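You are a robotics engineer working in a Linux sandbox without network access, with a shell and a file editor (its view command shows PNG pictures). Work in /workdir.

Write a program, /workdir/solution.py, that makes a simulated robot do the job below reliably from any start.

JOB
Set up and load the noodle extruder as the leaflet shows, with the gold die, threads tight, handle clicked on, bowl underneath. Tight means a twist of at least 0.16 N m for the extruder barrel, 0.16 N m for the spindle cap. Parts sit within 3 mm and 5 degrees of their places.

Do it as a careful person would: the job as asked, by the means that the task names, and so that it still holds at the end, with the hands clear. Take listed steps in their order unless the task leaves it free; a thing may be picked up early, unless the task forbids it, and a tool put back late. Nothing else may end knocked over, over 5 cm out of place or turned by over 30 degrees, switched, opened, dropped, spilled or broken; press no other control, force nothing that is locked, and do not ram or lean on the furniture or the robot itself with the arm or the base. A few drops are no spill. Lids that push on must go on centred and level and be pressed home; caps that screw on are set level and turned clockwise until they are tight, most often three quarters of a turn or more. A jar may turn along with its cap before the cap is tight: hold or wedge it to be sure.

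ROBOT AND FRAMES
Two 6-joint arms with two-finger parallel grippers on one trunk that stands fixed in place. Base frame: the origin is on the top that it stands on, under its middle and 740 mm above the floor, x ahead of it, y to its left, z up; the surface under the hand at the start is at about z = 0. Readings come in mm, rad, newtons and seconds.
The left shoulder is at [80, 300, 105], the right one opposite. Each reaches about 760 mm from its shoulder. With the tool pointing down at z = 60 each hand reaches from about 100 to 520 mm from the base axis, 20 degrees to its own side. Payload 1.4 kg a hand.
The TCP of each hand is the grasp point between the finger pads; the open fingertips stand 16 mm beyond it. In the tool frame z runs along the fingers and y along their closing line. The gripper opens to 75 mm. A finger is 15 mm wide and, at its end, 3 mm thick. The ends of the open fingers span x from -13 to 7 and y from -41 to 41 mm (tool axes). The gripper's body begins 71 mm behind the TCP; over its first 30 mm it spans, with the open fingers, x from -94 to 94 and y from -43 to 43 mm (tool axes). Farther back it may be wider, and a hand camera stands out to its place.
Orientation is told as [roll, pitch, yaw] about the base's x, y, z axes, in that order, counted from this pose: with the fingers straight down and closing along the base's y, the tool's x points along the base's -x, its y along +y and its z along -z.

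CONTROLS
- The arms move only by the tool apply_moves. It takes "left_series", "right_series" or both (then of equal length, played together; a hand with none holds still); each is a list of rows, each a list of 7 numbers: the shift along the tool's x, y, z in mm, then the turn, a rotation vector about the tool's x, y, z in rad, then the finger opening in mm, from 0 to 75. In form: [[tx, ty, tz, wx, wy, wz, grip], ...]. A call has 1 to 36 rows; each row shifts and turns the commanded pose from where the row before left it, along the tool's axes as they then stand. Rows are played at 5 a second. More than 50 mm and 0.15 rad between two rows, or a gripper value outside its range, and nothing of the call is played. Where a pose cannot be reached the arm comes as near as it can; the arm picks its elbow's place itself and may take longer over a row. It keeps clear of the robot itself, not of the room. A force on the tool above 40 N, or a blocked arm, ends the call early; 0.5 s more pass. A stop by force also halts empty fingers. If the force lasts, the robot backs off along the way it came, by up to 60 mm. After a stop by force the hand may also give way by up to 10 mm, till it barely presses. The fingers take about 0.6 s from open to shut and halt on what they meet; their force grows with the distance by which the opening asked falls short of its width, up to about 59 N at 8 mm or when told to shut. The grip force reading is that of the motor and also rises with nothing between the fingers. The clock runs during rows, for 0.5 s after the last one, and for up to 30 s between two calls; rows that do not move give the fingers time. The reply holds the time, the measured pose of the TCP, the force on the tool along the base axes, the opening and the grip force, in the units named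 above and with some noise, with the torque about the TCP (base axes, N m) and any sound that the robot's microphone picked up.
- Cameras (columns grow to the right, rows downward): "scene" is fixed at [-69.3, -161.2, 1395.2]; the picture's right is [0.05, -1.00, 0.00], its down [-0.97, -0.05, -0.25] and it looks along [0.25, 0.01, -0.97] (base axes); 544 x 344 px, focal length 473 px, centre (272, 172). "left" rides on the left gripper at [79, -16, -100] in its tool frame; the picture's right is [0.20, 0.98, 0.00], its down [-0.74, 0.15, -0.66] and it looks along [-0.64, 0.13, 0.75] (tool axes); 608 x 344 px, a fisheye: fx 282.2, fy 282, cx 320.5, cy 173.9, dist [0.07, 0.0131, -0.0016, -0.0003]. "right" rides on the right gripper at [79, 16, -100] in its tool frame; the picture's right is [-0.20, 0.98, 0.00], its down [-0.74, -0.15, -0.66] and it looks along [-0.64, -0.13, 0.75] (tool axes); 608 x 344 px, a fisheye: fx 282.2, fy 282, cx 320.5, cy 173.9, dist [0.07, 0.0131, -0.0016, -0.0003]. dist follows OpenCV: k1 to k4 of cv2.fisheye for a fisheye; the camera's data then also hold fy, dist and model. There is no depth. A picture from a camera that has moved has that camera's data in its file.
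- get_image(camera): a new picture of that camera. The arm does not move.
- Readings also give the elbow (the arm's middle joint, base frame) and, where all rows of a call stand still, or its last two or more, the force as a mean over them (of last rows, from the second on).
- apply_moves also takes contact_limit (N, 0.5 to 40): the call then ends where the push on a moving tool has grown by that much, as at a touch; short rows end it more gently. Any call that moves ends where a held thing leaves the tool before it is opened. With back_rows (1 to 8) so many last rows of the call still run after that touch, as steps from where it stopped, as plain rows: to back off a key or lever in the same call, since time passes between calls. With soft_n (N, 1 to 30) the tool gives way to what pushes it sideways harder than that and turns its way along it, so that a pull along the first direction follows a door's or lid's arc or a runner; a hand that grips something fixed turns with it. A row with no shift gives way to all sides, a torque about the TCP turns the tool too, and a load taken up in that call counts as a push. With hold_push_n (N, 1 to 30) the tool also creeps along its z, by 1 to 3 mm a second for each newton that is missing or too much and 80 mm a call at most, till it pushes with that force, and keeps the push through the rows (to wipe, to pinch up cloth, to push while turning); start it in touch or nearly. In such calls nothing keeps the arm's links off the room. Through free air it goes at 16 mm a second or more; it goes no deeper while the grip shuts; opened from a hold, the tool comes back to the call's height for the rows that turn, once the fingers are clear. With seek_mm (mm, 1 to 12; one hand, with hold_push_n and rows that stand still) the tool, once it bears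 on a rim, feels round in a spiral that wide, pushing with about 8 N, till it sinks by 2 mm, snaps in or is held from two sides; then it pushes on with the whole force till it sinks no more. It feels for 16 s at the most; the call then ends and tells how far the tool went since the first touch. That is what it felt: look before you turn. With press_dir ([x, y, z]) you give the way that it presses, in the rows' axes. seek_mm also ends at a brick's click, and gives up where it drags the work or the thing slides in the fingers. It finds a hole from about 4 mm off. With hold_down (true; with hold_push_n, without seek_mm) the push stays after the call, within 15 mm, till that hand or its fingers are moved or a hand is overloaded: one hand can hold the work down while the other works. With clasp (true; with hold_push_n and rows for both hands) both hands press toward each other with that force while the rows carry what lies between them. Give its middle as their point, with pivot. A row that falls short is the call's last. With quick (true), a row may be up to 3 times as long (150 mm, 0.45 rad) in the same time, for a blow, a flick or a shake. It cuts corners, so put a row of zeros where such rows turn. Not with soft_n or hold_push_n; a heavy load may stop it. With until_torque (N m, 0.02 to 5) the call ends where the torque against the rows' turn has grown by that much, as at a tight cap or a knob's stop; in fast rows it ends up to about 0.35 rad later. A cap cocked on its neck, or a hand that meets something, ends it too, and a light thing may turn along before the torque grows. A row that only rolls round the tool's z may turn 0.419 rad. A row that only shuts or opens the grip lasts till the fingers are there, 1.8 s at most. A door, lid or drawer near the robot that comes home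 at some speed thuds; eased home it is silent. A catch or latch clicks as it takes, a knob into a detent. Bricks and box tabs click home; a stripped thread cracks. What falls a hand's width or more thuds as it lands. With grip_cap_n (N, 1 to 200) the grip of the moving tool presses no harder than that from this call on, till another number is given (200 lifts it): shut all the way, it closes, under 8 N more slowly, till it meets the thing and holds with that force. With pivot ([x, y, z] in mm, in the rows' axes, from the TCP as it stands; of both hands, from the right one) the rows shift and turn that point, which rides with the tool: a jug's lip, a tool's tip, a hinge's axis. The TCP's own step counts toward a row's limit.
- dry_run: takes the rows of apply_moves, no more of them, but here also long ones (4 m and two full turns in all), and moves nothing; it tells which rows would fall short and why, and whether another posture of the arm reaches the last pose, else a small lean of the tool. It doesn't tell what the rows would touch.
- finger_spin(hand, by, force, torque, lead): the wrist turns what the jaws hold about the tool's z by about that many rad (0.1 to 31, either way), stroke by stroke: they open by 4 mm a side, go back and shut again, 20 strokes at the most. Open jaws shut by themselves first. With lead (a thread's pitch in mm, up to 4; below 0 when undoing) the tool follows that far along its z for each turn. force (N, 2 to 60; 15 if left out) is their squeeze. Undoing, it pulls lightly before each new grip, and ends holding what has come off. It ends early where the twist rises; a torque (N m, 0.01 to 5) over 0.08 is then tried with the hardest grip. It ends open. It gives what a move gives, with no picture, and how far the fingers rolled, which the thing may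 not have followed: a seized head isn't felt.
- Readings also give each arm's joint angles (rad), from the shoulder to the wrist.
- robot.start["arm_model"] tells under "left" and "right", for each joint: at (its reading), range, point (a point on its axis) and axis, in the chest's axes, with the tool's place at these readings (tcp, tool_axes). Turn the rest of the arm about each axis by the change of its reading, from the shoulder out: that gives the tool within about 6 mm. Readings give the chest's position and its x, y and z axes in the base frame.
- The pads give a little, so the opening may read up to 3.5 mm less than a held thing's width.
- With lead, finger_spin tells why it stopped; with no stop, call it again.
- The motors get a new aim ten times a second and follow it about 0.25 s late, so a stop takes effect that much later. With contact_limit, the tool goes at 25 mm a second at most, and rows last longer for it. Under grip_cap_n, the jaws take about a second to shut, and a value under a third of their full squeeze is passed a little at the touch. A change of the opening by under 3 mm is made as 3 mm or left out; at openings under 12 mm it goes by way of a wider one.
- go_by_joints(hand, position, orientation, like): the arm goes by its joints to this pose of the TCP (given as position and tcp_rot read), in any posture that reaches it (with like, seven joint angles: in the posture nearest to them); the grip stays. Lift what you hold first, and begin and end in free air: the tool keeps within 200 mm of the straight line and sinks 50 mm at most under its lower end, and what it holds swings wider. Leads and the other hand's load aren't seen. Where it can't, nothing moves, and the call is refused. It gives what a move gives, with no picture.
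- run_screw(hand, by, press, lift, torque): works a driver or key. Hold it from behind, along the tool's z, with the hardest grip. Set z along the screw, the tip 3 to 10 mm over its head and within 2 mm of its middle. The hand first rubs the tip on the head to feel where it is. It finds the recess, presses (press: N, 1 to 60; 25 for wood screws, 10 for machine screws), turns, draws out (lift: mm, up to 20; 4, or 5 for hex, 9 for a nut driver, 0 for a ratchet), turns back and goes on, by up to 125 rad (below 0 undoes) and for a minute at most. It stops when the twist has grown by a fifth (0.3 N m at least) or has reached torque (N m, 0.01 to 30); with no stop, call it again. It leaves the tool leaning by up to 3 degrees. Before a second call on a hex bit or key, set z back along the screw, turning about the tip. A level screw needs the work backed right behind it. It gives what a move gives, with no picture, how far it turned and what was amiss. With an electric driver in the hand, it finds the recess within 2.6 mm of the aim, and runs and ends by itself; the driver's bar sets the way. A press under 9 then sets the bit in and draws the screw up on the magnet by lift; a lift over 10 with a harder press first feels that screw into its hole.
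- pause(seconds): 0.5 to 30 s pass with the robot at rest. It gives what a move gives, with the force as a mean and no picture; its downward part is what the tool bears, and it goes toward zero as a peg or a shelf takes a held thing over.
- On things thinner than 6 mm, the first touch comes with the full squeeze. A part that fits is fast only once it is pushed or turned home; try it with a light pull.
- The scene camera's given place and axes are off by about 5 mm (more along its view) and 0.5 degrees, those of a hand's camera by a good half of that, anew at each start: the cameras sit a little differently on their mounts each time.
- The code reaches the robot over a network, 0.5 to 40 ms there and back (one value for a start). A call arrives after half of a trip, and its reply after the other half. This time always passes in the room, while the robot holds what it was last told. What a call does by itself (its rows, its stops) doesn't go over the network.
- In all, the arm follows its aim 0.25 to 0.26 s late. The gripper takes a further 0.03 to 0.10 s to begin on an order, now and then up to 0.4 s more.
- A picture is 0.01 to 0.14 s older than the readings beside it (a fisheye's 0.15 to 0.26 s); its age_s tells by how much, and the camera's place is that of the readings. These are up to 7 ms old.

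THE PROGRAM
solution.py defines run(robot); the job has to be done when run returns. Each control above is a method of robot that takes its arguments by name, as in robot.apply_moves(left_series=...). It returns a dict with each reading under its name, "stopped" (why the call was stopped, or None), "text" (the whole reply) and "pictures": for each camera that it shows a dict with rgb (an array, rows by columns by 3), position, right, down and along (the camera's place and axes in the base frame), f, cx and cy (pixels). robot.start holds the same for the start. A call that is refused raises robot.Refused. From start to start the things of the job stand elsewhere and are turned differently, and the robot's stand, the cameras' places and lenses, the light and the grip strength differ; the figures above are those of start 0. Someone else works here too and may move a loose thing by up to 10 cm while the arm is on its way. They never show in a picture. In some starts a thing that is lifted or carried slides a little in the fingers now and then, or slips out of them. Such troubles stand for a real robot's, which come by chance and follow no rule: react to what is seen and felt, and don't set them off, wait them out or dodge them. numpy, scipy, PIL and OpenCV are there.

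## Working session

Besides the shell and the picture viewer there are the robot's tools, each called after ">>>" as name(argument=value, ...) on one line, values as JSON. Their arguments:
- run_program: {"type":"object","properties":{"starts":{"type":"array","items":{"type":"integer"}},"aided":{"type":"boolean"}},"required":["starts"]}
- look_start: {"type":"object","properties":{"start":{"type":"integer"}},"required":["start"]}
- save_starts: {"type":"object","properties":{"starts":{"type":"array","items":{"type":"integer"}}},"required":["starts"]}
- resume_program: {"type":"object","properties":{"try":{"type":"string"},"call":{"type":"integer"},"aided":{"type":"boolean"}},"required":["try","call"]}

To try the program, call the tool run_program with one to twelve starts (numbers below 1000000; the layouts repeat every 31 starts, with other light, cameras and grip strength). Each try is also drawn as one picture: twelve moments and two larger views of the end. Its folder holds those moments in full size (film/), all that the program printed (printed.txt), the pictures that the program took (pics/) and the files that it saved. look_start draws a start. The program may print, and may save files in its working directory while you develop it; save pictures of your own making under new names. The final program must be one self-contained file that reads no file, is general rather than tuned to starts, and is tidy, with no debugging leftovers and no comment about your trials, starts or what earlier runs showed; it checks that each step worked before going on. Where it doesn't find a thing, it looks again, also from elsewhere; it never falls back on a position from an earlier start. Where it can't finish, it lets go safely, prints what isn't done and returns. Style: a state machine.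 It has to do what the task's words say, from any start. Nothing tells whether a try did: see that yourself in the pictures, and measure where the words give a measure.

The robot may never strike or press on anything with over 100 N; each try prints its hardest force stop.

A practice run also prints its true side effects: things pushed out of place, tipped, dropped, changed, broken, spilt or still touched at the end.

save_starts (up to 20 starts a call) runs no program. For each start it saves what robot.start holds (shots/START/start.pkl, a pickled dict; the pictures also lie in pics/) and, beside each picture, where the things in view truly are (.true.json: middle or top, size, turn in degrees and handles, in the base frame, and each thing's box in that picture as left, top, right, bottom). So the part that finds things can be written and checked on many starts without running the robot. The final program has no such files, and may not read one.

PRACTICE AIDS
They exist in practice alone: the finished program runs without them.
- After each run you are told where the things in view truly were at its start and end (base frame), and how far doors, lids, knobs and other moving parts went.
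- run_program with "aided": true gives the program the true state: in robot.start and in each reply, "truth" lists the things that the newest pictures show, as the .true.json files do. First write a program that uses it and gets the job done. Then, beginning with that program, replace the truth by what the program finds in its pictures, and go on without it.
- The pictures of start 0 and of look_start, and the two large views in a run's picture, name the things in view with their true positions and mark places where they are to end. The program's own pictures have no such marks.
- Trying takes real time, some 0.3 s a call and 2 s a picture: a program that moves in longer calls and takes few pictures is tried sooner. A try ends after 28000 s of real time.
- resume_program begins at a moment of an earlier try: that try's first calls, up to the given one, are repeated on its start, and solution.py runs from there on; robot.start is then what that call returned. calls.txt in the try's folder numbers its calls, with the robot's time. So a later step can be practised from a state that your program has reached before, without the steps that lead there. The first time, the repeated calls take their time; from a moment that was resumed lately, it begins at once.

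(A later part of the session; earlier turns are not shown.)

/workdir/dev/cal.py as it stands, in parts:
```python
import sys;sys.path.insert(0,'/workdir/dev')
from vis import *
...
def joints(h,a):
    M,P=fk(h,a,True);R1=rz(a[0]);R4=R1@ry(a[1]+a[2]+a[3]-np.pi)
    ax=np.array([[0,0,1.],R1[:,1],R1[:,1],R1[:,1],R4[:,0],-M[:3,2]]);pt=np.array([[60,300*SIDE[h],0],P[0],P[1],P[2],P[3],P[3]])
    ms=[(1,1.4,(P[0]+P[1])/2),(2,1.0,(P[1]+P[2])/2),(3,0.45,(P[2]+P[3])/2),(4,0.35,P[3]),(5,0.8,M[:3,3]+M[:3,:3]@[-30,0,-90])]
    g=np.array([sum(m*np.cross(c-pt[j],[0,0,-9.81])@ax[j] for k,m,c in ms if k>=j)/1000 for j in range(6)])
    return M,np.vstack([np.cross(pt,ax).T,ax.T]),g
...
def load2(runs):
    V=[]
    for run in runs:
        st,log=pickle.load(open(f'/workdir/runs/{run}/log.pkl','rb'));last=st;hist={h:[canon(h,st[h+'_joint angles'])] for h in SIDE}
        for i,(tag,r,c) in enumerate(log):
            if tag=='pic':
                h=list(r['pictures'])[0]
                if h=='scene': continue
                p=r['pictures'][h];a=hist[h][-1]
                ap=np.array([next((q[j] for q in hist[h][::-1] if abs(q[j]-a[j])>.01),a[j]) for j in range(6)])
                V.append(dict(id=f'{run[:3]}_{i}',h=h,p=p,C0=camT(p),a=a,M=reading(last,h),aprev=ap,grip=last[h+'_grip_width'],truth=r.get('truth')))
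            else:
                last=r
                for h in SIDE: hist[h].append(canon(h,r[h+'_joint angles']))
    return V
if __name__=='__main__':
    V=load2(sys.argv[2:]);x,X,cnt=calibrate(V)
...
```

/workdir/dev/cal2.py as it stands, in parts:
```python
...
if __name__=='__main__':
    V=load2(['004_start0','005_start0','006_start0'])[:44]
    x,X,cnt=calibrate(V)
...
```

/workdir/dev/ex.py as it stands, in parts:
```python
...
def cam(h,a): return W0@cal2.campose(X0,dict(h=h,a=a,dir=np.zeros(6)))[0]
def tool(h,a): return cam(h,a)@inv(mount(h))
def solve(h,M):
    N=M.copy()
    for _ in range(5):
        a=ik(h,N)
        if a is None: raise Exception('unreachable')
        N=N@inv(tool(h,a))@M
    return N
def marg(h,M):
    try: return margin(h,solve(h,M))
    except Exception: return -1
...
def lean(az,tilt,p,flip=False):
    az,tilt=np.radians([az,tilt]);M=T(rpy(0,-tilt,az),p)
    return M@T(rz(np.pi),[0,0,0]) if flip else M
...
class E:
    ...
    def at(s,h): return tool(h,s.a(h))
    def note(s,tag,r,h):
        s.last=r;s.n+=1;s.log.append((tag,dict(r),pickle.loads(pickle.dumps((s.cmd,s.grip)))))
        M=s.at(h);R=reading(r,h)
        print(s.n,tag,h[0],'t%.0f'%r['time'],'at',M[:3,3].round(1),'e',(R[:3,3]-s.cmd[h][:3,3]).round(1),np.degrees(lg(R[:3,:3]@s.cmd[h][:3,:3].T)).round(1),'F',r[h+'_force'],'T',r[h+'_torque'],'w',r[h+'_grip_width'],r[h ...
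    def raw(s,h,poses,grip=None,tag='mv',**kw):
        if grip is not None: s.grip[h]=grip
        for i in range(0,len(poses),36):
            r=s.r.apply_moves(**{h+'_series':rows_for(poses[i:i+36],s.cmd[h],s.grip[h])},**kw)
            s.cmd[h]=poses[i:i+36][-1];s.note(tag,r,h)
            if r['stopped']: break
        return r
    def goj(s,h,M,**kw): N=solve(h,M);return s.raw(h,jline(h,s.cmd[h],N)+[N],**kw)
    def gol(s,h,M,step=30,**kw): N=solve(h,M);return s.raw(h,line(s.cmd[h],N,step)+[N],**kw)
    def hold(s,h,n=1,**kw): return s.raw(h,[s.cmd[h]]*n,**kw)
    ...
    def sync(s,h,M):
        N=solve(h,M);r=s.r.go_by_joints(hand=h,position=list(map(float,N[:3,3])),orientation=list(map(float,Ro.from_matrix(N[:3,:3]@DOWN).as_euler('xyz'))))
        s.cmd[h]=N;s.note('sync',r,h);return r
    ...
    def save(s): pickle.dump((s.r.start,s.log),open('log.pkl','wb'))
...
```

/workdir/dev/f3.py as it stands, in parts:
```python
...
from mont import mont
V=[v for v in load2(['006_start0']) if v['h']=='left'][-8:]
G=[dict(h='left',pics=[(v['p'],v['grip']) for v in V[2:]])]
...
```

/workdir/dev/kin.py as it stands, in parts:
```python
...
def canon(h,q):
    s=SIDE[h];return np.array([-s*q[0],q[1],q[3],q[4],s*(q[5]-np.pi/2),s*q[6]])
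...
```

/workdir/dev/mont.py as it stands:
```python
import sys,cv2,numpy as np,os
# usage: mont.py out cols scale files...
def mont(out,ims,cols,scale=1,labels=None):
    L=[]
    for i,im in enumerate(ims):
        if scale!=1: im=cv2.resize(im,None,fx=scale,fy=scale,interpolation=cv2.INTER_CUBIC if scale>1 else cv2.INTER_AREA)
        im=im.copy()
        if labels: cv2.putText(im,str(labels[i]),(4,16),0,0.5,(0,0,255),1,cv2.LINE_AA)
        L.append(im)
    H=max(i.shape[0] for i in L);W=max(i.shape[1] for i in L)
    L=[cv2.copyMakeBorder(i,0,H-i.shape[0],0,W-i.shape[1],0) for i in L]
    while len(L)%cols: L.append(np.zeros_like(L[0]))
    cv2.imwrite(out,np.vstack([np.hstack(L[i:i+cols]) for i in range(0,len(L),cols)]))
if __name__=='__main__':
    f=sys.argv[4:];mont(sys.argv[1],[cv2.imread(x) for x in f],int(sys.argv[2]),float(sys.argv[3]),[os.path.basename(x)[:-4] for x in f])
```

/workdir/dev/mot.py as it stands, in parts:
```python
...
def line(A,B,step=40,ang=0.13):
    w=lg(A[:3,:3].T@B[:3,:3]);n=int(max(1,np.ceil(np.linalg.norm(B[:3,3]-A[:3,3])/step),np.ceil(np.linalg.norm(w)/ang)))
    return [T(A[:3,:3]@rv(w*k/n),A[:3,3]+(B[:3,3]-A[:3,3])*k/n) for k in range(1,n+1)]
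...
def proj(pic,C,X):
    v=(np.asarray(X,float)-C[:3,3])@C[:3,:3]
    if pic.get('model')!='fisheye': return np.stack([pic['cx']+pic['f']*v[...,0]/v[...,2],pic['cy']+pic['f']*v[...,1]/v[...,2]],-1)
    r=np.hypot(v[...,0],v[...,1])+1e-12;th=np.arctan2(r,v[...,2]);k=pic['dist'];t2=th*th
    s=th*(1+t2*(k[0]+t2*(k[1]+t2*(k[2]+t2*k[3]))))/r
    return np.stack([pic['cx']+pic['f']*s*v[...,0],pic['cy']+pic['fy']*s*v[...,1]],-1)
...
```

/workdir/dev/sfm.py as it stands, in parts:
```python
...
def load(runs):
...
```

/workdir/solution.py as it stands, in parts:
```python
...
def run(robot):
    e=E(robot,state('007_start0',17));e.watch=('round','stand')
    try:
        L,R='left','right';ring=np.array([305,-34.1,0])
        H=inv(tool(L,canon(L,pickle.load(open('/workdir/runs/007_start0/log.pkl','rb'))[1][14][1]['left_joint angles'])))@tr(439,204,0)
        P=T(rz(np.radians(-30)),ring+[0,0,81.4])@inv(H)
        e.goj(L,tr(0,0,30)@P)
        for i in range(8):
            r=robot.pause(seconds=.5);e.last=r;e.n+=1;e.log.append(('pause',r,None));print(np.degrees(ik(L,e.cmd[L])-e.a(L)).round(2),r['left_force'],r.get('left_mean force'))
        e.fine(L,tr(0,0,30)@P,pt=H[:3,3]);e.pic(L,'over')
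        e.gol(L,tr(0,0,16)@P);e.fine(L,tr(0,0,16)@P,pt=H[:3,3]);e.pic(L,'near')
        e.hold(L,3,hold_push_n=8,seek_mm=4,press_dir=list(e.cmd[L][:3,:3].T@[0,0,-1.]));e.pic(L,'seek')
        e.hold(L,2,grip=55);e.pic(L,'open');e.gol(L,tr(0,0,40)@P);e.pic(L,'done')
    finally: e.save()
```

```bash
cd /workdir; python3 - <<'E'
import pickle
st,log=pickle.load(open('/workdir/runs/008_start0/log.pkl','rb'))
for i in (28,30,32): print(log[i][1]['text'].replace('\n',' | '));print({k:v for k,v in log[i][1].items() if k not in('text','truth','pictures') and not k.startswith(('left','right','chest'))})
E
tail -8 runs/008_start0/calls.txt; ls runs/008_start0
```

```text
time: 56.5 | left_position: [298.8, -41.9, 116.8] | left_tcp_rot: [-0.002, -0.415, -0.843] | left_force: [1.2, 1.9, 10.7] | left_mean force: [-0.7, 1.78, 9.91] | left_torque: [-0.02, 0.31, -0.06] | left_grip_width: 43.6 | left_grip_force: 23.4 | left_joint angles: [0.969, 0.342, 0.0, 1.466, 0.92, 1.62, 0.113] | left_elbow: [120.9, 210.9, 354.1] | right_position: [382.1, -280.0, 167.0] | right_tcp_rot: [0.007, -0.32, 0.042] | right_force: [0.4, -0.7, 0.2] | right_mean force: [0.96, -0.32, 0.61] | right_torque: [0.0, 0.0, 0.01] | right_grip_width: 75.0 | right_grip_force: 0.0 | right_joint angles: [0.059, 0.077, 0.0, 1.573, 1.173, 1.569, 0.017] | right_elbow: [100.1, -298.0, 368.0] | left joints allow a turn about the tool's z of: [2.269, -1.92] | the left tool went since the first touch: [-0.1, 0.0, 0.1] | chest position: [-0.1, -0.2, 105.0] | chest axes: [[1.0, 0.0, 0.0001], [0.0, 1.0, 0.0], [-0.0001, 0.0, 1.0]]
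{'stopped': None, 'time': 56.5, 'the left tool went since the first touch': [-0.1, 0.0, 0.1]}
time: 57.9 | left_position: [299.7, -41.3, 118.2] | left_tcp_rot: [0.002, -0.419, -0.843] | left_force: [0.5, -1.1, 0.0] | left_mean force: [0.8, -0.01, 1.09] | left_torque: [0.05, 0.02, 0.0] | left_grip_width: 54.6 | left_grip_force: 0.1 | left_joint angles: [0.967, 0.339, 0.0, 1.464, 0.922, 1.623, 0.115] | left_elbow: [120.9, 210.9, 354.1] | left hand out of reach, approached as far as the arm can: row 1 (row 1: the arm can't take that pose from this posture; short by 0.0 mm and 0.052 rad) | right_position: [382.1, -280.0, 167.0] | right_tcp_rot: [0.007, -0.32, 0.042] | right_force: [0.5, -0.3, 0.4] | right_mean force: [0.7, -0.39, 0.3] | right_torque: [0.03, 0.04, 0.04] | right_grip_width: 75.0 | right_grip_force: 0.0 | right_joint angles: [0.059, 0.077, 0.0, 1.573, 1.173, 1.569, 0.017] | right_elbow: [100.1, -298.0, 368.0] | left joints allow a turn about the tool's z of: [2.269, -1.92] | chest position: [-0.1, -0.2, 105.0] | chest axes: [[1.0, 0.0, 0.0], [0.0, 1.0, 0.0], [0.0, 0.0, 1.0]]
{'stopped': None, 'time': 57.9}
time: 58.9 | left_position: [296.6, -39.3, 113.5] | left_tcp_rot: [0.007, -0.41, -0.843] | left_force: [1.9, -0.7, 1.4] | left_torque: [0.06, -0.02, -0.02] | left_grip_width: 54.6 | left_grip_force: 0.0 | left_joint angles: [0.972, 0.333, 0.0, 1.489, 0.913, 1.63, 0.119] | left_elbow: [120.2, 211.9, 354.0] | right_position: [382.1, -280.0, 167.0] | right_tcp_rot: [0.007, -0.32, 0.042] | right_force: [0.5, -0.6, 0.2] | right_torque: [0.02, 0.03, 0.02] | right_grip_width: 75.0 | right_grip_force: 0.1 | right_joint angles: [0.059, 0.077, 0.0, 1.573, 1.173, 1.569, 0.017] | right_elbow: [100.1, -298.0, 368.0] | left joints allow a turn about the tool's z of: [2.269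, -1.92] | chest position: [-0.1, -0.2, 105.0] | chest axes: [[1.0, 0.0, 0.0], [0.0, 1.0, 0.0], [0.0, 0.0, 1.0]]
{'stopped': None, 'time': 58.9}
44 38.6 s apply_moves
45 38.6 s get_image
46 56.5 s apply_moves
47 56.6 s get_image
48 57.9 s apply_moves
49 58.0 s get_image
50 58.9 s apply_moves
51 58.9 s get_image
calls.txt
film
film.png
log.pkl
out.txt
pics
printed.txt
solution.py
```

View /workdir/view/a.png

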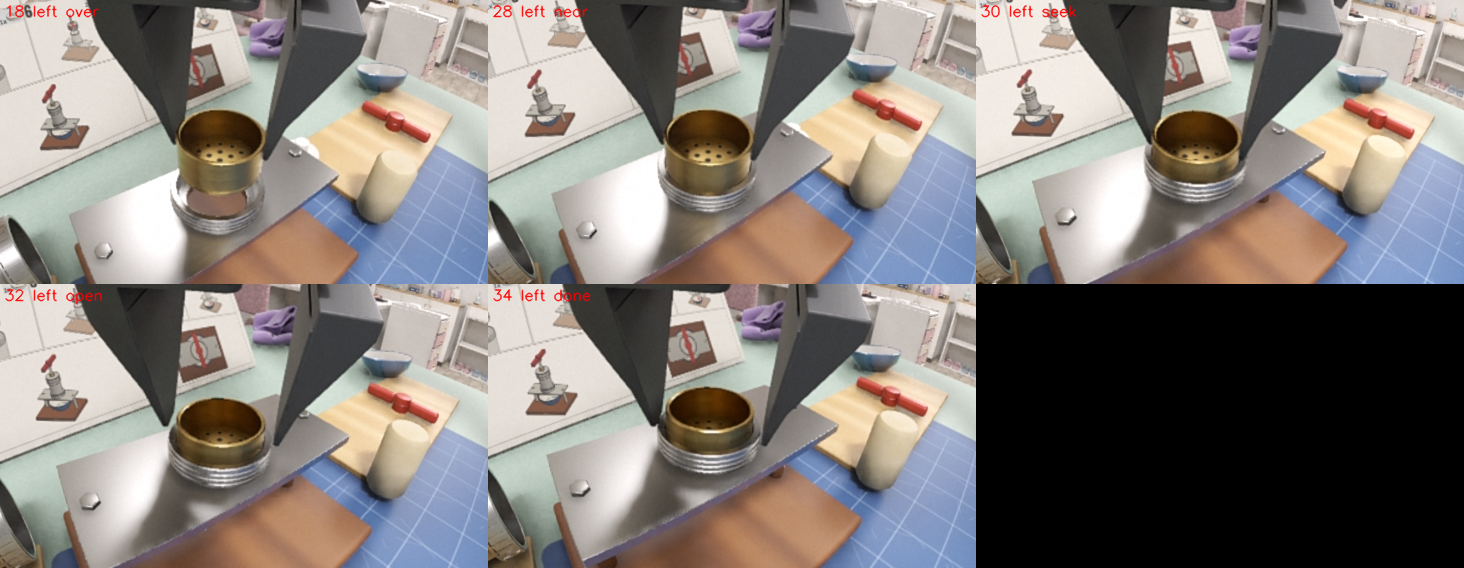

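```bash
cd /workdir; cat > /tmp/a.py <<'E'
import sys;sys.path.insert(0,'/workdir/dev')
from cal import *
rows=[]
for run,sl in [('005_start0',slice(0,999)),('006_start0',slice(0,999)),('007_start0',slice(35,46)),('008_start0',slice(0,28))]:
    st,log=pickle.load(open(f'/workdir/runs/{run}/log.pkl','rb'))
    for tag,r,c in log[sl]:
        if tag=='pic' or c is None:continue
        if isinstance(c,tuple):c=c[0]
        for h in ['left']:
            a=canon(h,r[h+'_joint angles']);ac=ik(h,c[h]);M,S,g=joints(h,a)
            F=np.array(r[h+'_force']);Tq=np.array(r[h+'_torque'])+np.cross(M[:3,3]/1000,F)
            tau=S[:3].T@F/1000+S[3:].T@Tq
            rows.append((int(run[:3]),*(ac-a),*tau))
R=np.array(rows)
import cv2
im=np.full((600,1200,3),255,np.uint8)
for j in range(6):
    x,y=R[:,1+j],-R[:,7+j];print(j,np.polyfit(x,y,1),np.corrcoef(x,y)[0,1],x.std(),y.std())
    for a,b,r in zip(x,y,R[:,0]): cv2.circle(im,(int(200+400*(j%3)+190*a/np.abs(x).max()),int(150+300*(j//3)-140*b/np.abs(y).max())),2,{5:(0,0,0),6:(255,0,0),7:(0,0,255),8:(0,160,0)}[r],-1)
    cv2.putText(im,'%d %.2fdeg %.2fNm'%(j,np.degrees(np.abs(x).max()),np.abs(y).max()),(400*(j%3),20+300*(j//3)),0,.5,(0,0,0))
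cv2.imwrite('/workdir/view/a.png',im)
print(R[R[:,0]==7].round(3))
E
python3 /tmp/a.py
```

```text
0 [-14.998  -0.018] -0.40980323693834925 0.007650470934193676 0.27999491324808584
1 [28.145 -0.096] 0.7779350441170444 0.019374829896815188 0.7009719274005223
2 [-19.994  -0.169] -0.4773951742451128 0.024395051434610144 1.0216877610593933
3 [ 7.02  -0.094] 0.2557498175463755 0.021208957916635372 0.5821815930019325
4 [7.762 0.007] 0.47964957535373476 0.008117340167764416 0.13135281166489451
5 [-3.014  0.002] -0.291646452440618 0.007034930873629966 0.07269164966745409
[[ 7.    -0.032  0.11  -0.155  0.134  0.042  0.032 -1.461 -2.898 -3.067 -1.019 -0.534  0.22 ]
 [ 7.    -0.034  0.116 -0.156  0.136  0.045  0.032 -0.958 -2.917 -2.88  -0.848 -0.382  0.157]
 [ 7.    -0.034  0.116 -0.143  0.125  0.045  0.032 -1.183 -3.704 -3.691 -1.182 -0.447  0.199]
 [ 7.    -0.034  0.119 -0.139  0.122  0.045  0.033 -0.65  -3.962 -3.731 -1.091 -0.185  0.106]
 [ 7.    -0.032  0.129 -0.145  0.129  0.045  0.033 -0.992 -4.374 -3.857 -0.908 -0.354  0.103]
 [ 7.    -0.037  0.105 -0.148  0.124  0.047  0.031 -0.462 -3.111 -3.259 -1.149 -0.33   0.113]]
```

View /workdir/view/a.png

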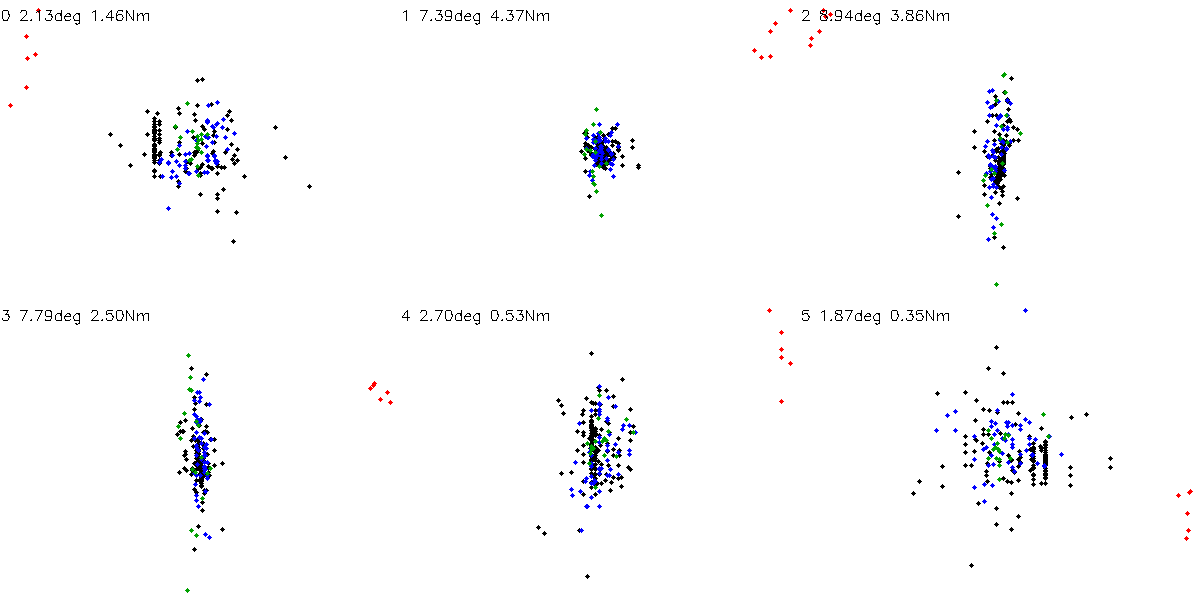

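```bash
cd /workdir; python3 - <<'E'
s=open('dev/ex.py').read()
s=s.replace("if not l.startswith(('time:','left','right','chest'))","if not l.startswith(('time:','left_','right_','chest','left joints','right joints'))")
s=s.replace("s.last=r;s.n+=1;s.log","s.last=r;s.n+=1;s.log",1).replace("'F',r[h+'_force'],","'F',np.round(r.get(h+'_mean force',r[h+'_force']),1),")
open('dev/ex.py','w').write(s)
E
cat > solution.py <<'E'
import sys;sys.path.insert(0,'/workdir/dev')
from ex import *
def run(robot):
    e=E(robot);e.watch=('round','stand')
    try:
        L,R='left','right'
        e.sync(L,lean(0,20,[380,280,170]));e.hold(L,1,grip=0)
        P=lean(0,20,[420,300,17])
        e.goj(L,tr(0,0,30)@P)
        def rep(): print('      lag',np.degrees(ik(L,e.cmd[L])-e.a(L)).round(2))
        for z in (10,6,3,0,-3,-6,-9,-12,-15,-20,-25,-30,-20,-10,0,10):
            N=solve(L,tr(0,0,z)@P);e.raw(L,[N]*3,tag='z%d'%z);rep()
        print('contact_limit')
        e.gol(L,tr(0,0,-30)@P,step=4,contact_limit=5);e.hold(L,3);e.raw(L,[tr(0,0,40)@e.cmd[L]]*3)
        e.sync(L,tr(0,0,10)@P);rep()
        print('hold_push')
        e.hold(L,20,hold_push_n=12,press_dir=list(e.cmd[L][:3,:3].T@[0,0,-1.]));e.hold(L,3);e.hold(L,3);e.raw(L,[tr(0,0,40)@e.cmd[L]]*3)
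        for dx,dy in ((0,0),(2,0),(2,1),(1,1),(1,-1),(0,0)):
            e.sync(L,tr(dx,dy,20)@P);rep()
        e.gol(L,tr(0,0,-15)@P)
        try: e.sync(L,e.at(L));rep()
        except robot.Refused as x: print(x)
        e.raw(L,[tr(0,0,40)@e.cmd[L]]*3)
    finally: e.save()
E
```

```text
(no output)
```

>>> run_program(starts=[0], aided=true)

```text
start 0: the program ran to its end; ended at 42 s after 36 calls; force stops 0; side effects: none; picture: runs/009_start0/film.png
truly, at the start (base frame, mm): noodle extruder stand middle [300.0, -34.0, 47.0], turned -91.0 degrees; round hole die middle [439.0, 204.0, 11.0], turned -8.0 degrees; buckwheat dough roll middle [247.0, -182.0, 39.0], turned -46.0 degrees; extruder piston middle [346.0, -182.0, 20.0], turned -38.0 degrees; blue noodle bowl middle [382.0, -480.0, 23.0], turned 95.0 degrees; extruder barrel middle [355.0, 121.0, 36.0], turned 123.0 degrees; spindle cap middle [241.0, 127.0, 24.0], turned 49.0 degrees; spindle handle middle [300.0, -351.0, 19.0], turned -90.0 degrees; extruder parts board middle [309.0, 247.0, 4.0], turned -95.0 degrees; slotted die middle [311.0, 376.0, 19.0], turned -95.0 degrees; dough board middle [300.0, -345.0, 4.0], turned -90.0 degrees; noodle extruder leaflet middle [593.0, -61.0, 133.0], turned -82.0 degrees; purple towel middle [641.0, -490.0, 23.0], its own corners [[645.0, -409.0, 3.0], [530.0, -507.0, 9.0], [741.0, -549.0, 3.0], [609.0, -416.0, 48.0]], 27% lying open
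truly, at the end (base frame, mm): noodle extruder stand middle [300.0, -34.0, 47.0], turned -91.0 degrees; round hole die middle [439.0, 204.0, 11.0], turned -8.0 degrees; buckwheat dough roll middle [247.0, -182.0, 39.0], turned -46.0 degrees; extruder piston middle [346.0, -182.0, 20.0], turned -38.0 degrees; blue noodle bowl middle [382.0, -480.0, 23.0], turned 95.0 degrees; extruder barrel middle [355.0, 121.0, 36.0], turned 123.0 degrees; spindle cap middle [241.0, 127.0, 24.0], turned 49.0 degrees; spindle handle middle [300.0, -351.0, 19.0], turned -90.0 degrees; extruder parts board middle [309.0, 247.0, 4.0], turned -95.0 degrees; slotted die middle [311.0, 376.0, 19.0], turned -95.0 degrees; dough board middle [300.0, -345.0, 4.0], turned -90.0 degrees; noodle extruder leaflet middle [593.0, -61.0, 133.0], turned -82.0 degrees; purple towel middle [641.0, -490.0, 23.0], its own corners [[645.0, -409.0, 3.0], [530.0, -507.0, 9.0], [741.0, -549.0, 3.0], [609.0, -416.0, 48.0]], 27% lying open
```

```bash
cd /workdir; cat $(ls -d runs/* | tail -1)/out.txt | cut -c1-260
```

```text
1 sync l t1 at [380.8 280.  172. ] e [0.7 0.2 2.2] [-0.2  0.3  0.2] F [2.3 0.5 2. ] T [-0.02, 0.09, -0.05] w 75.0 0.0  
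2 mv l t2 at [379.5 280.4 169. ] e [-0.2  0.2 -0.8] [0.  0.2 0.1] F [4.  0.  3.1] T [0.03, 0.03, 0.01] w 0.0 45.5  
3 mv l t4 at [420.9 298.3  51.3] e [ 0.5 -1.9  4.5] [-0.1 -0.5  0.2] F [0.4 0.1 1.2] T [0.02, 0.02, 0.0] w 0.0 45.5  
4 z10 l t5 at [418.8 298.4  31.5] e [-0.9 -1.8  4.3] [-0.1 -0.4  0.2] F [ 0.1 -0.4  2.2] T [0.03, -0.02, 0.06] w 0.0 45.6  
      lag [ 0.25  0.89 -0.07 -0.47 -0.1  -0.49]
5 z6 l t6 at [418.2 298.4  26.1] e [-1.6 -1.8  3.4] [-0.1 -0.3  0.2] F [ 1.  -0.6  1.8] T [0.03, 0.1, 0.07] w 0.0 45.6  
      lag [ 0.25  0.82 -0.3  -0.28 -0.1  -0.48]
6 z3 l t7 at [418.9 299.   23.7] e [-1.  -1.   4.1] [-0.1 -0.3  0.2] F [ 0.1 -0.7  1.3] T [0.01, 0.01, 0.03] w 0.0 45.9  
      lag [ 0.14  0.74 -0.06 -0.44 -0.04 -0.37]
7 z0 l t8 at [420.4 299.1  20.3] e [-0.3 -1.   2.9] [-0.1 -0.3  0.2] F [ 0.3 -0.7  1.6] T [0.01, -0.01, 0.03] w 0.0 45.4  
      lag [ 0.14  0.55  0.07 -0.2  -0.04 -0.25]
8 z-3 l t9 at [420.  299.5  18.2] e [-0.5 -0.9  3.9] [-0.1 -0.3  0.2] F [ 0.1 -0.8  3.7] T [0.06, -0.01, 0.04] w 0.0 44.9  
      lag [ 0.08  0.71  0.07 -0.36 -0.04 -0.25]
9 z-6 l t10 at [419.8 299.1  17.5] e [-0.4 -0.8  6.6] [-0.2 -0.3  0.2] F [-0.3 -0.8  5.4] T [0.05, 0.04, 0.01] w 0.0 45.4  
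      lag [ 0.08  0.87  0.47 -1.04  0.07 -0.25]
10 z-9 l t12 at [419.8 298.8  17.5] e [-0.4 -1.   9.4] [-0.2 -0.3  0.2] F [-2.4 -0.3  6.2] T [0.0, 0.06, 0.05] w 0.0 45.7  
      lag [ 0.08  1.16  0.86 -1.72  0.19 -0.25]
11 z-12 l t13 at [419.4 298.8  17. ] e [-0.4 -1.  12.2] [-0.2 -0.3  0.2] F [-1.  -0.3  8.9] T [0.02, 0.14, 0.0] w 0.0 45.7  
      lag [ 0.07  1.46  1.13 -2.34  0.19 -0.25]
12 z-15 l t14 at [419.4 298.8  17. ] e [-0.4 -1.  15. ] [-0.2 -0.3  0.2] F [ 0.2 -0.4 11.8] T [-0.01, 0.23, 0.0] w 0.0 45.3  
      lag [ 0.07  1.76  1.5  -3.02  0.19 -0.25]
13 z-20 l t15 at [419.6 298.8  16.6] e [-0.4 -0.9 19.7] [-0.3 -0.4  0.1] F [-2.1 -0.3 14.4] T [0.03, 0.26, 0.01] w 0.0 45.6  
      lag [ 0.07  2.29  1.99 -3.92  0.19 -0.25]
14 z-25 l t16 at [420.  298.8  16.7] e [-0.4 -1.  24.5] [-0.3 -0.5  0.1] F [-2.2 -0.2 17.2] T [0.03, 0.29, -0.02] w 0.0 45.5  
      lag [ 0.07  2.95  2.41 -4.76  0.19 -0.25]
15 z-30 l t17 at [419.3 299.5  15.6] e [-0.5 -0.5 29.3] [-0.2 -0.8  0.1] F [-3.1 -0.9 19.8] T [0.04, 0.33, 0.01] w 0.0 45.1  
      lag [-0.04  3.68  2.46 -5.37  0.19 -0.25]
16 z-20 l t18 at [419.  299.5  16.2] e [-0.6 -0.6 19.9] [-0.2 -0.8  0.1] F [-1.6 -0.8 12.1] T [0.04, 0.2, 0.04] w 0.0 45.1  
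      lag [-0.04  2.69  1.31 -3.23  0.19 -0.25]
17 z-10 l t20 at [419.4 299.5  17.3] e [-0.6 -0.6 10.1] [-0.2 -0.8  0.1] F [-5.8 -0.7  4.1] T [0.05, -0.05, 0.02] w 0.0 45.1  
      lag [-0.04  1.78  0.18 -1.08  0.19 -0.25]
18 z0 l t21 at [419.9 298.8  20.6] e [ 0.2 -1.1  3.9] [-0.2 -0.7  0.1] F [-4.4 -0.4 -0.9] T [-0.01, -0.05, 0.02] w 0.0 45.8  
      lag [ 0.08  0.83 -0.28  0.09  0.19 -0.25]
19 z10 l t22 at [419.9 299.5  26.6] e [-0.3 -0.4 -0.7] [-0.3 -0.   0.2] F [-2.  -0.2 -1.5] T [-0.04, -0.01, 0.03] w 0.0 44.9  
      lag [-0.03  0.09 -0.24  0.28  0.19 -0.2 ]
contact_limit
20 mv l t24 at [421.7 298.8  17.5] e [ 2.1 -0.9 31.1] [-0.2 -0.3  0.1] F [ 0.3 -0.8  0.3] T [0.02, 0.04, 0.0] w 0.0 45.3 stopped in row 6 (left hand): the force on the tool changed by as much as was asked; the commanded pose now lies on the row's line, as far 
21 mv l t25 at [421.7 299.5  17.5] e [ 2.1 -0.2 31. ] [-0.2 -0.3  0.1] F [ 1.2 -0.3  0.4] T [0.01, 0.04, -0.01] w 0.0 45.8  
22 mv l t26 at [419.5 298.8  53. ] e [-0.4 -0.7 26.3] [-0.2  0.2  0.1] F [-0.2  0.2 -2. ] T [0.02, 0.0, 0.02] w 0.0 44.8  
23 sync l t27 at [420.5 298.8  30.4] e [ 0.4 -0.7  3.2] [-0.2 -0.4  0.1] F [ 1.4 -0.1  1.4] T [0.03, 0.09, 0.0] w 0.0 45.3  
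      lag [ 0.08  0.49  0.16 -0.24  0.19 -0.2 ]
hold_push
24 mv l t31 at [421.1 299.6  16.3] e [  0.7  -0.4 -10.4] [-0.2 -0.7  0.1] F [-0.  -0.4 11.6] T [0.01, 0.23, 0.02] w 0.0 45.3  
25 mv l t32 at [421.1 299.6  16.3] e [  0.7  -0.4 -10.4] [-0.2 -0.7  0.1] F [-0.3 -0.  13.5] T [0.02, 0.26, 0.01] w 0.0 45.3  
26 mv l t33 at [420.6 299.6  16.4] e [  0.7  -0.4 -10.4] [-0.2 -0.7  0.1] F [-0.7  0.1 13.4] T [-0.01, 0.23, 0.01] w 0.0 44.7  
27 mv l t35 at [418.5 298.9  31.4] e [ -2.   -1.1 -35.7] [-0.2  1.  -0. ] F [-1.   0.  -2.6] T [0.03, 0.02, 0.02] w 0.0 45.5  
28 sync l t35 at [419.  299.6  33.7] e [-1.5 -0.5 -3.4] [-0.2  0.4 -0. ] F [ 0.  -0.1 -2. ] T [-0.03, -0.01, 0.05] w 0.0 45.6  
      lag [-0.03 -0.4  -0.23  0.18  0.19 -0.09]
29 sync l t36 at [420.5 299.6  35.5] e [-1.5 -0.3 -1.8] [-0.2  0.2 -0. ] F [-2.2  0.2 -0.3] T [-0.01, 0.01, 0.02] w 0.0 45.7  
      lag [-0.03  0.01 -0.34  0.1   0.18 -0.09]
30 sync l t37 at [421.2 300.2  36.1] e [-0.9 -0.8 -0.8] [-0.2  0.2 -0. ] F [ 2.1 -1.1  0.8] T [0.04, 0.03, 0.08] w 0.0 44.9  
      lag [ 0.03  0.01 -0.22  0.1   0.19 -0.14]
31 sync l t38 at [421.2 300.5  36.1] e [ 0.1 -0.7 -0.8] [-0.2  0.1 -0. ] F [ 0.9 -0.6 -0.5] T [-0.04, -0.01, 0.03] w 0.0 44.9  
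      lag [ 0.03 -0.19  0.03  0.06  0.13 -0.02]
32 sync l t38 at [421.2 299.   36.1] e [ 0.1  0.4 -0.9] [-0.2  0.2 -0.1] F [ 0.1 -0.2 -0.3] T [0.02, 0.02, -0.05] w 0.0 45.1  
      lag [-0.08 -0.19  0.03  0.06  0.24  0.19]
33 sync l t39 at [421.3 299.7  36.7] e [ 1.  -0.1 -0.7] [-0.2  0.2 -0.1] F [ 3.2 -0.3 -0.1] T [0.03, 0.0, 0.03] w 0.0 45.7  
      lag [-0.03 -0.28  0.28  0.01  0.19  0.03]
34 mv l t40 at [420.8 299.7  16.8] e [ 0.9 -0.5 14.9] [-0.2 -0.7 -0.1] F [ 0.4 -0.7 10.6] T [-0.03, 0.13, -0.02] w 0.0 44.5  
35 sync l t41 at [421.  299.7  17.9] e [-0.1 -0.1  1.1] [-0.  -0.  -0.1] F [ 0.3 -0.6  0.4] T [0.01, 0.04, 0.04] w 0.0 45.1  
      lag [ 0.    0.11  0.11 -0.17  0.   -0.  ]
36 mv l t42 at [419.  298.5  52.6] e [-1.9 -1.4 -3.9] [-0.   0.4 -0.1] F [ 0.1  0.6 -2.1] T [0.0, -0.04, -0.04] w 0.0 45.5  
```

```bash
cd /workdir; cat > /tmp/a.py <<'E'
import sys;sys.path.insert(0,'/workdir/dev')
from vis import *
from mont import mont
V,X,n=pickle.load(open('/workdir/dev/sfm0b.pkl','rb'));W=pickle.load(open('/workdir/dev/W0.pkl','rb'))
ims=[]
c=np.array([245,127,22.])
L=sorted(V,key=lambda v:np.linalg.norm((W@v['C'])[:3,3]-c))
for v in L:
    C=W@v['C'];u=proj(v['p'],C,c);d=np.linalg.norm(C[:3,3]-c)
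    if not(20<u[0]<590 and 10<u[1]<200):continue
    s=282*62/d;A=np.array([[-s/200,0,u[0]+s],[0,-s/200,u[1]+s*.75]])
    ims.append(cv2.warpAffine(v['p']['rgb'][:,:,::-1],A,(400,300),flags=cv2.INTER_CUBIC|cv2.WARP_INVERSE_MAP));print(v['id'],d)
    if len(ims)==6:break
mont('/workdir/view/a.png',ims,3)
E
python3 /tmp/a.py
```

```text
005_42 241.22522581309838
005_12 252.263957564929
005_77 258.55327333742053
005_7 285.543638195152
005_57 286.5571517657119
005_62 312.8969405551207
```

View /workdir/view/a.png

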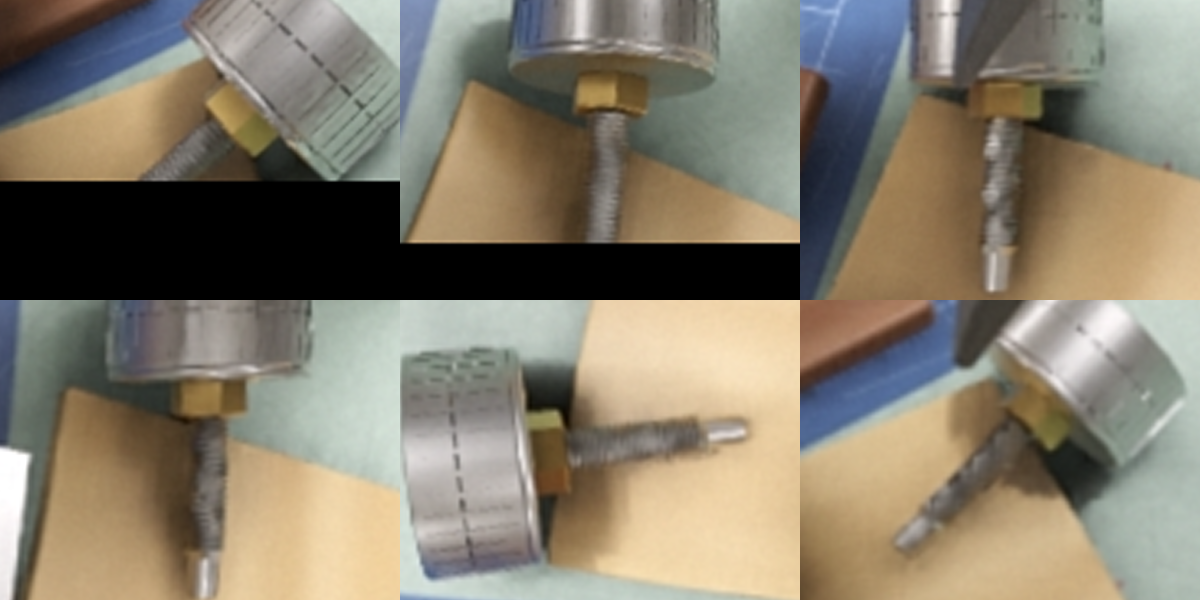

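View /workdir/view/leaf0.png

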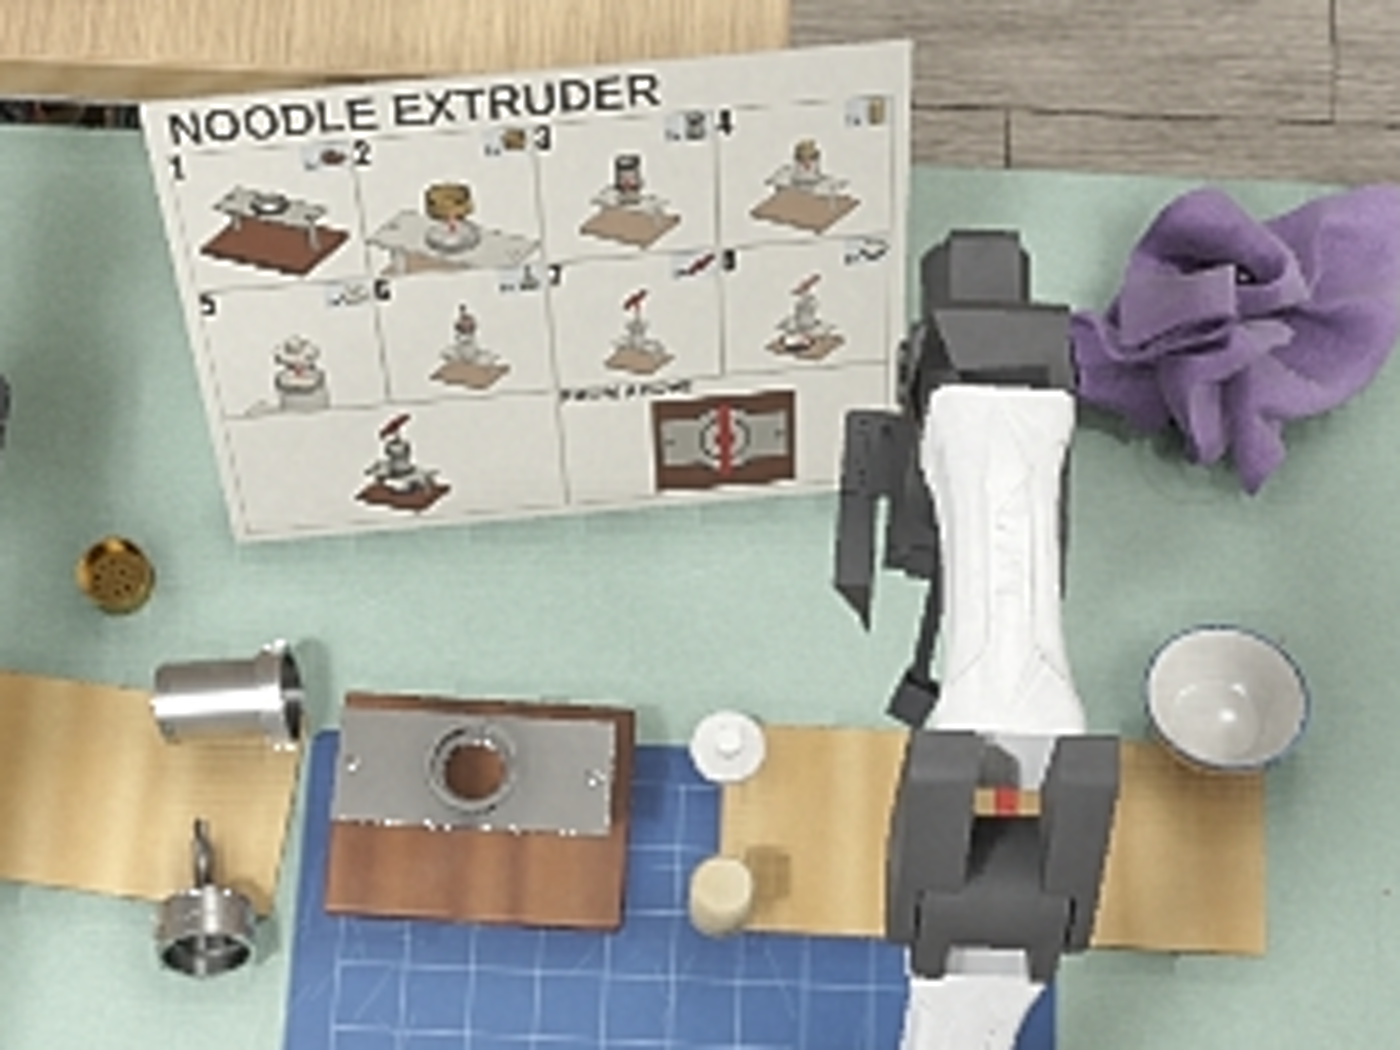

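```bash
cd /workdir; cat > /tmp/a.py <<'E'
import sys;sys.path.insert(0,'/workdir/dev')
from ex import *
from mont import mont
st,log=pickle.load(open('/workdir/runs/006_start0/log.pkl','rb'));ims=[]
for tag,r,c in log:
    if tag!='pic': last=r;continue
    if 'right' not in r['pictures']: continue
    p=r['pictures']['right'];C=cam('right',canon('right',last['right_joint angles']));M=tool('left',canon('left',last['left_joint angles']))
    # orthographic-like view: resample on the tool plane that faces the camera most
    e=tf(inv(M),C[:3,3]);k=0 if abs(e[1])>abs(e[0]) else 1
    u,z=np.meshgrid(np.arange(-130,130,.5),np.arange(-230,30,.5));X=np.zeros(u.shape+(3,));X[...,k]=u;X[...,2]=z
    if k==1: X[...,0]=-20
    im=cv2.remap(p['rgb'][:,:,::-1],proj(p,C,tf(M,X)).astype(np.float32),None,cv2.INTER_CUBIC);im=(255*(im/255.)**.6).astype(np.uint8)
    for t in range(-120,130,40): cv2.line(im,(2*(t+130),0),(2*(t+130),520),(0,0,255) if t==0 else (0,200,0),1)
    for t in range(-200,30,40): cv2.line(im,(0,2*(t+230)),(520,2*(t+230)),(0,0,255) if t==0 else (0,200,0),1)
    ims.append(im);print('xy'[k],e.round(0),last['left_grip_width'])
mont('/workdir/view/a.png',[ims[i] for i in (0,1,2,3,5,7)],3,.9)
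E
python3 /tmp/a.py
```

```text
x [  39. -385. -122.] 75.0
x [-246. -302. -126.] 75.0
y [-386.  -45. -131.] 75.0
y [-339.  189. -133.] 75.0
y [ 303. -243. -125.] 75.0
y [ 373. -105. -126.] 75.0
y [-388.  -46. -127.] 0.0
x [  36. -386. -125.] 0.0
```

View /workdir/view/a.png

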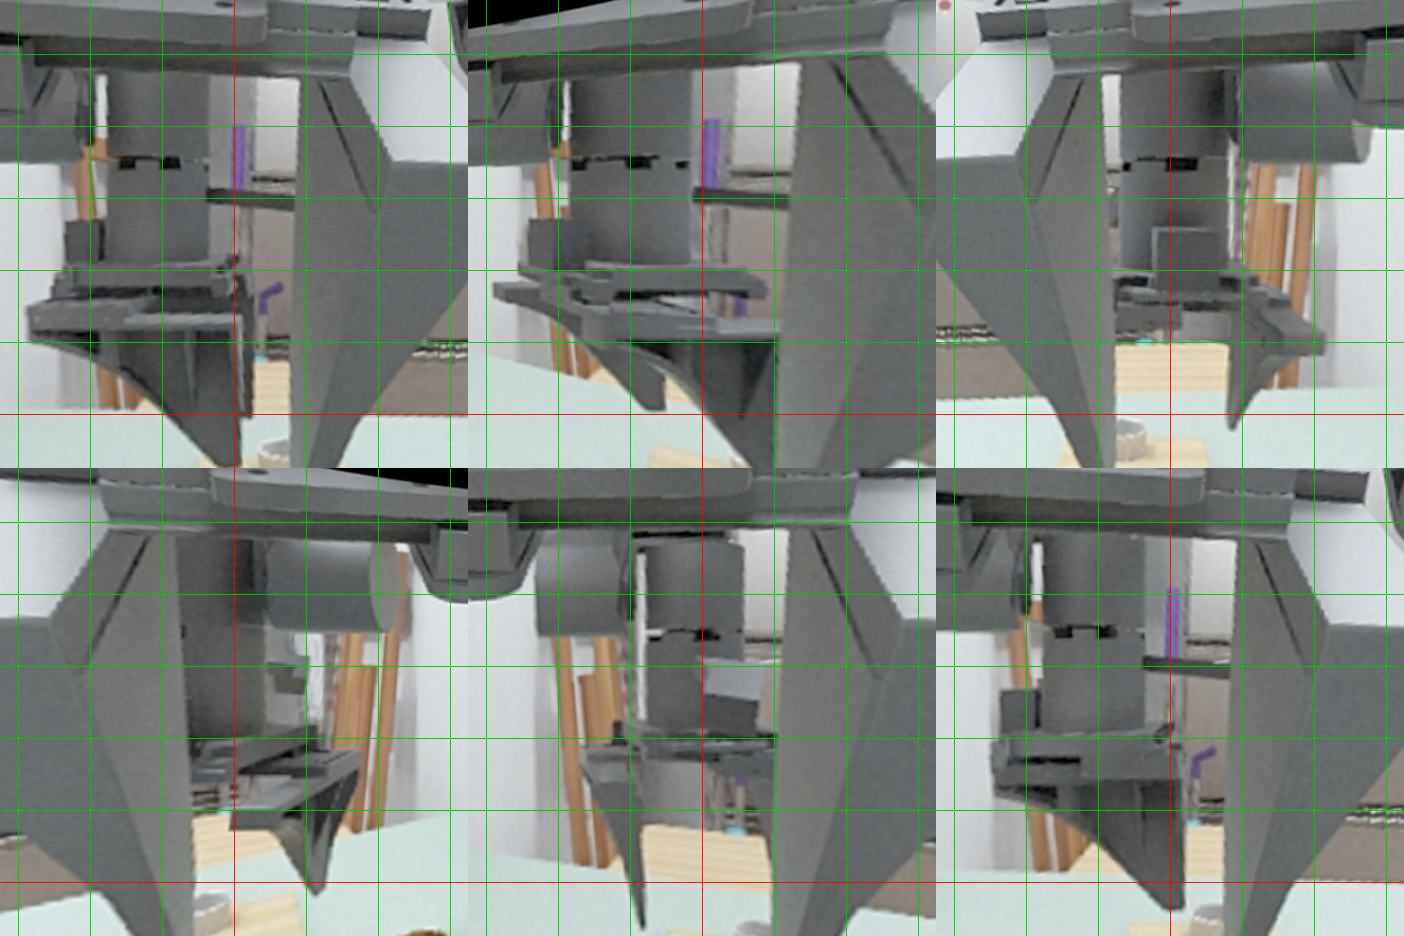

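```bash
cd /workdir; cat > dev/pl.py <<'E'
from ex import *
def hull(h,o):
    P=[]
    for s in (-1,1):
        for x,dy,z,r in [(4,1.5,14,2),(-5,1.5,14,2),(2,3,0,4),(-14,3,0,4),(0,6,-17,7),(-28,5,-17,6),(-4,11,-38,11),(-30,11,-40,11),(-55,11,-46,11),(-85,12,-55,13),(-5,12,-54,13)]: P.append((x,s*(o/2+dy),z,r))
        P+=[(x,s*30,-74,15) for x in (-82,-44,-6)]
    P+=[(x,0,-74,15) for x in (-82,-44,-6)]+[(-44,0,z,31) for z in (-105,-135,-165,-190)]+[(88,-18*SIDE[h],-110,22),(45,-9*SIDE[h],-120,14),(10,0,-122,14)]
    return np.array(P,float)
def sdbox(P,M,lo,hi):
    q=np.abs(tf(inv(M),P)-(np.add(lo,hi))/2)-np.subtract(hi,lo)/2;return np.linalg.norm(np.maximum(q,0),axis=1)+np.minimum(q.max(1),0)
def sdcyl(P,M,r,z0,z1):
    p=tf(inv(M),P);q=np.c_[np.hypot(p[:,0],p[:,1])-r,np.abs(p[:,2]-(z0+z1)/2)-(z1-z0)/2];return np.linalg.norm(np.maximum(q,0),axis=1)+np.minimum(q.max(1),0)
ST=T(rz(np.radians(-90.8)),[305,-34.1,0])
def clear(h,M,o,extra=()):
    H=hull(h,o);P=tf(M,H[:,:3]);d=[P[:,2],sdbox(P,ST,[-90,-75,0],[90,65,15]),sdbox(P,ST,[-80,-34,15],[80,34,82]),sdbox(P,T(rz(np.radians(-95)),[309,247,0]),[-165,-65,0],[165,65,8]),sdbox(P,T(rz(np.radians(-90)),[300,-345,0]),[-165,-65,0],[165,65,8])]+[sdcyl(P,*x) for x in extra]
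    return (np.min(d,0)-H[:,3]).min()
def axpose(c,ax,h):
    z=np.array(ax,float);z/=np.linalg.norm(z);y=np.cross([0,0,1.],z);y/=np.linalg.norm(y);return T(np.c_[np.cross(y,z),y,z],np.array(c)-z*h/2)
def grasp(hh,th,ph,flip,gz=4): return tr(0,0,hh)@lean(ph,th,[0,0,0],flip)@tr(0,0,-gz)
BAR=axpose([355,121,36],[-.08,1,-.09],78);CAP=axpose([241,127,24],[.96,.08,-.26],92)
if __name__=='__main__':
  for name,M,hh,zg,ex in (('bar',BAR,55,81.4+8,[(CAP,29,0,27),(CAP,5,0,92),(tr(439,204,0),22,0,0)]),('cap',CAP,14,155,[])):
    print(name)
    for th in (30,45,60,70,80):
      for flip in (0,1):
        g=lambda ph:M@grasp(hh,th,ph,flip)
        pk=[(ph,round(clear('left',g(ph),75,ex))) for ph in range(-60,61,10) if marg('left',g(ph))>.05 and clear('left',g(ph),75,ex)>2]
        pl=''.join('#' if marg('left',P)>.05 and clear('left',P,70)>4 else '.' for az in range(-180,180,10) for P in [tr(305,-34.1,zg)@grasp(hh,th,az,flip)])
        print(th,flip,pl,pk)
E
python3 dev/pl.py
```

```text
bar
30 0 .....################............... []
30 1 .....###..........###............... []
45 0 .....################............... []
45 1 .....###..........###............... [(-20, 2), (-10, 7), (0, 10), (10, 13), (20, 10), (30, 5)]
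60 0 .....################............... [(-10, 4), (0, 13), (10, 12), (20, 4)]
60 1 .....###..........###............... [(-10, 8), (0, 14), (10, 16), (20, 9), (30, 4)]
70 0 ......##############................ [(-10, 7), (0, 13), (10, 15), (20, 9), (30, 3)]
70 1 ...................##............... [(-10, 7), (0, 14), (10, 15), (20, 9), (30, 4)]
80 0 ......##############................ [(-10, 7), (0, 14), (10, 15), (20, 9), (30, 4)]
80 1 ...................#................ [(-10, 7), (0, 14), (10, 15), (20, 9), (30, 4)]
cap
30 0 ......##############................ []
30 1 .....###..........###............... []
45 0 ......##############................ []
45 1 .....###..........###............... []
60 0 ......##############................ []
60 1 .....###..........###............... []
70 0 ......##############................ [(-10, 2), (0, 11), (10, 2)]
70 1 ......#............#................ []
80 0 ......##############................ [(-20, 7), (-10, 13), (0, 18), (10, 12), (20, 6)]
80 1 ...................#................ []
```

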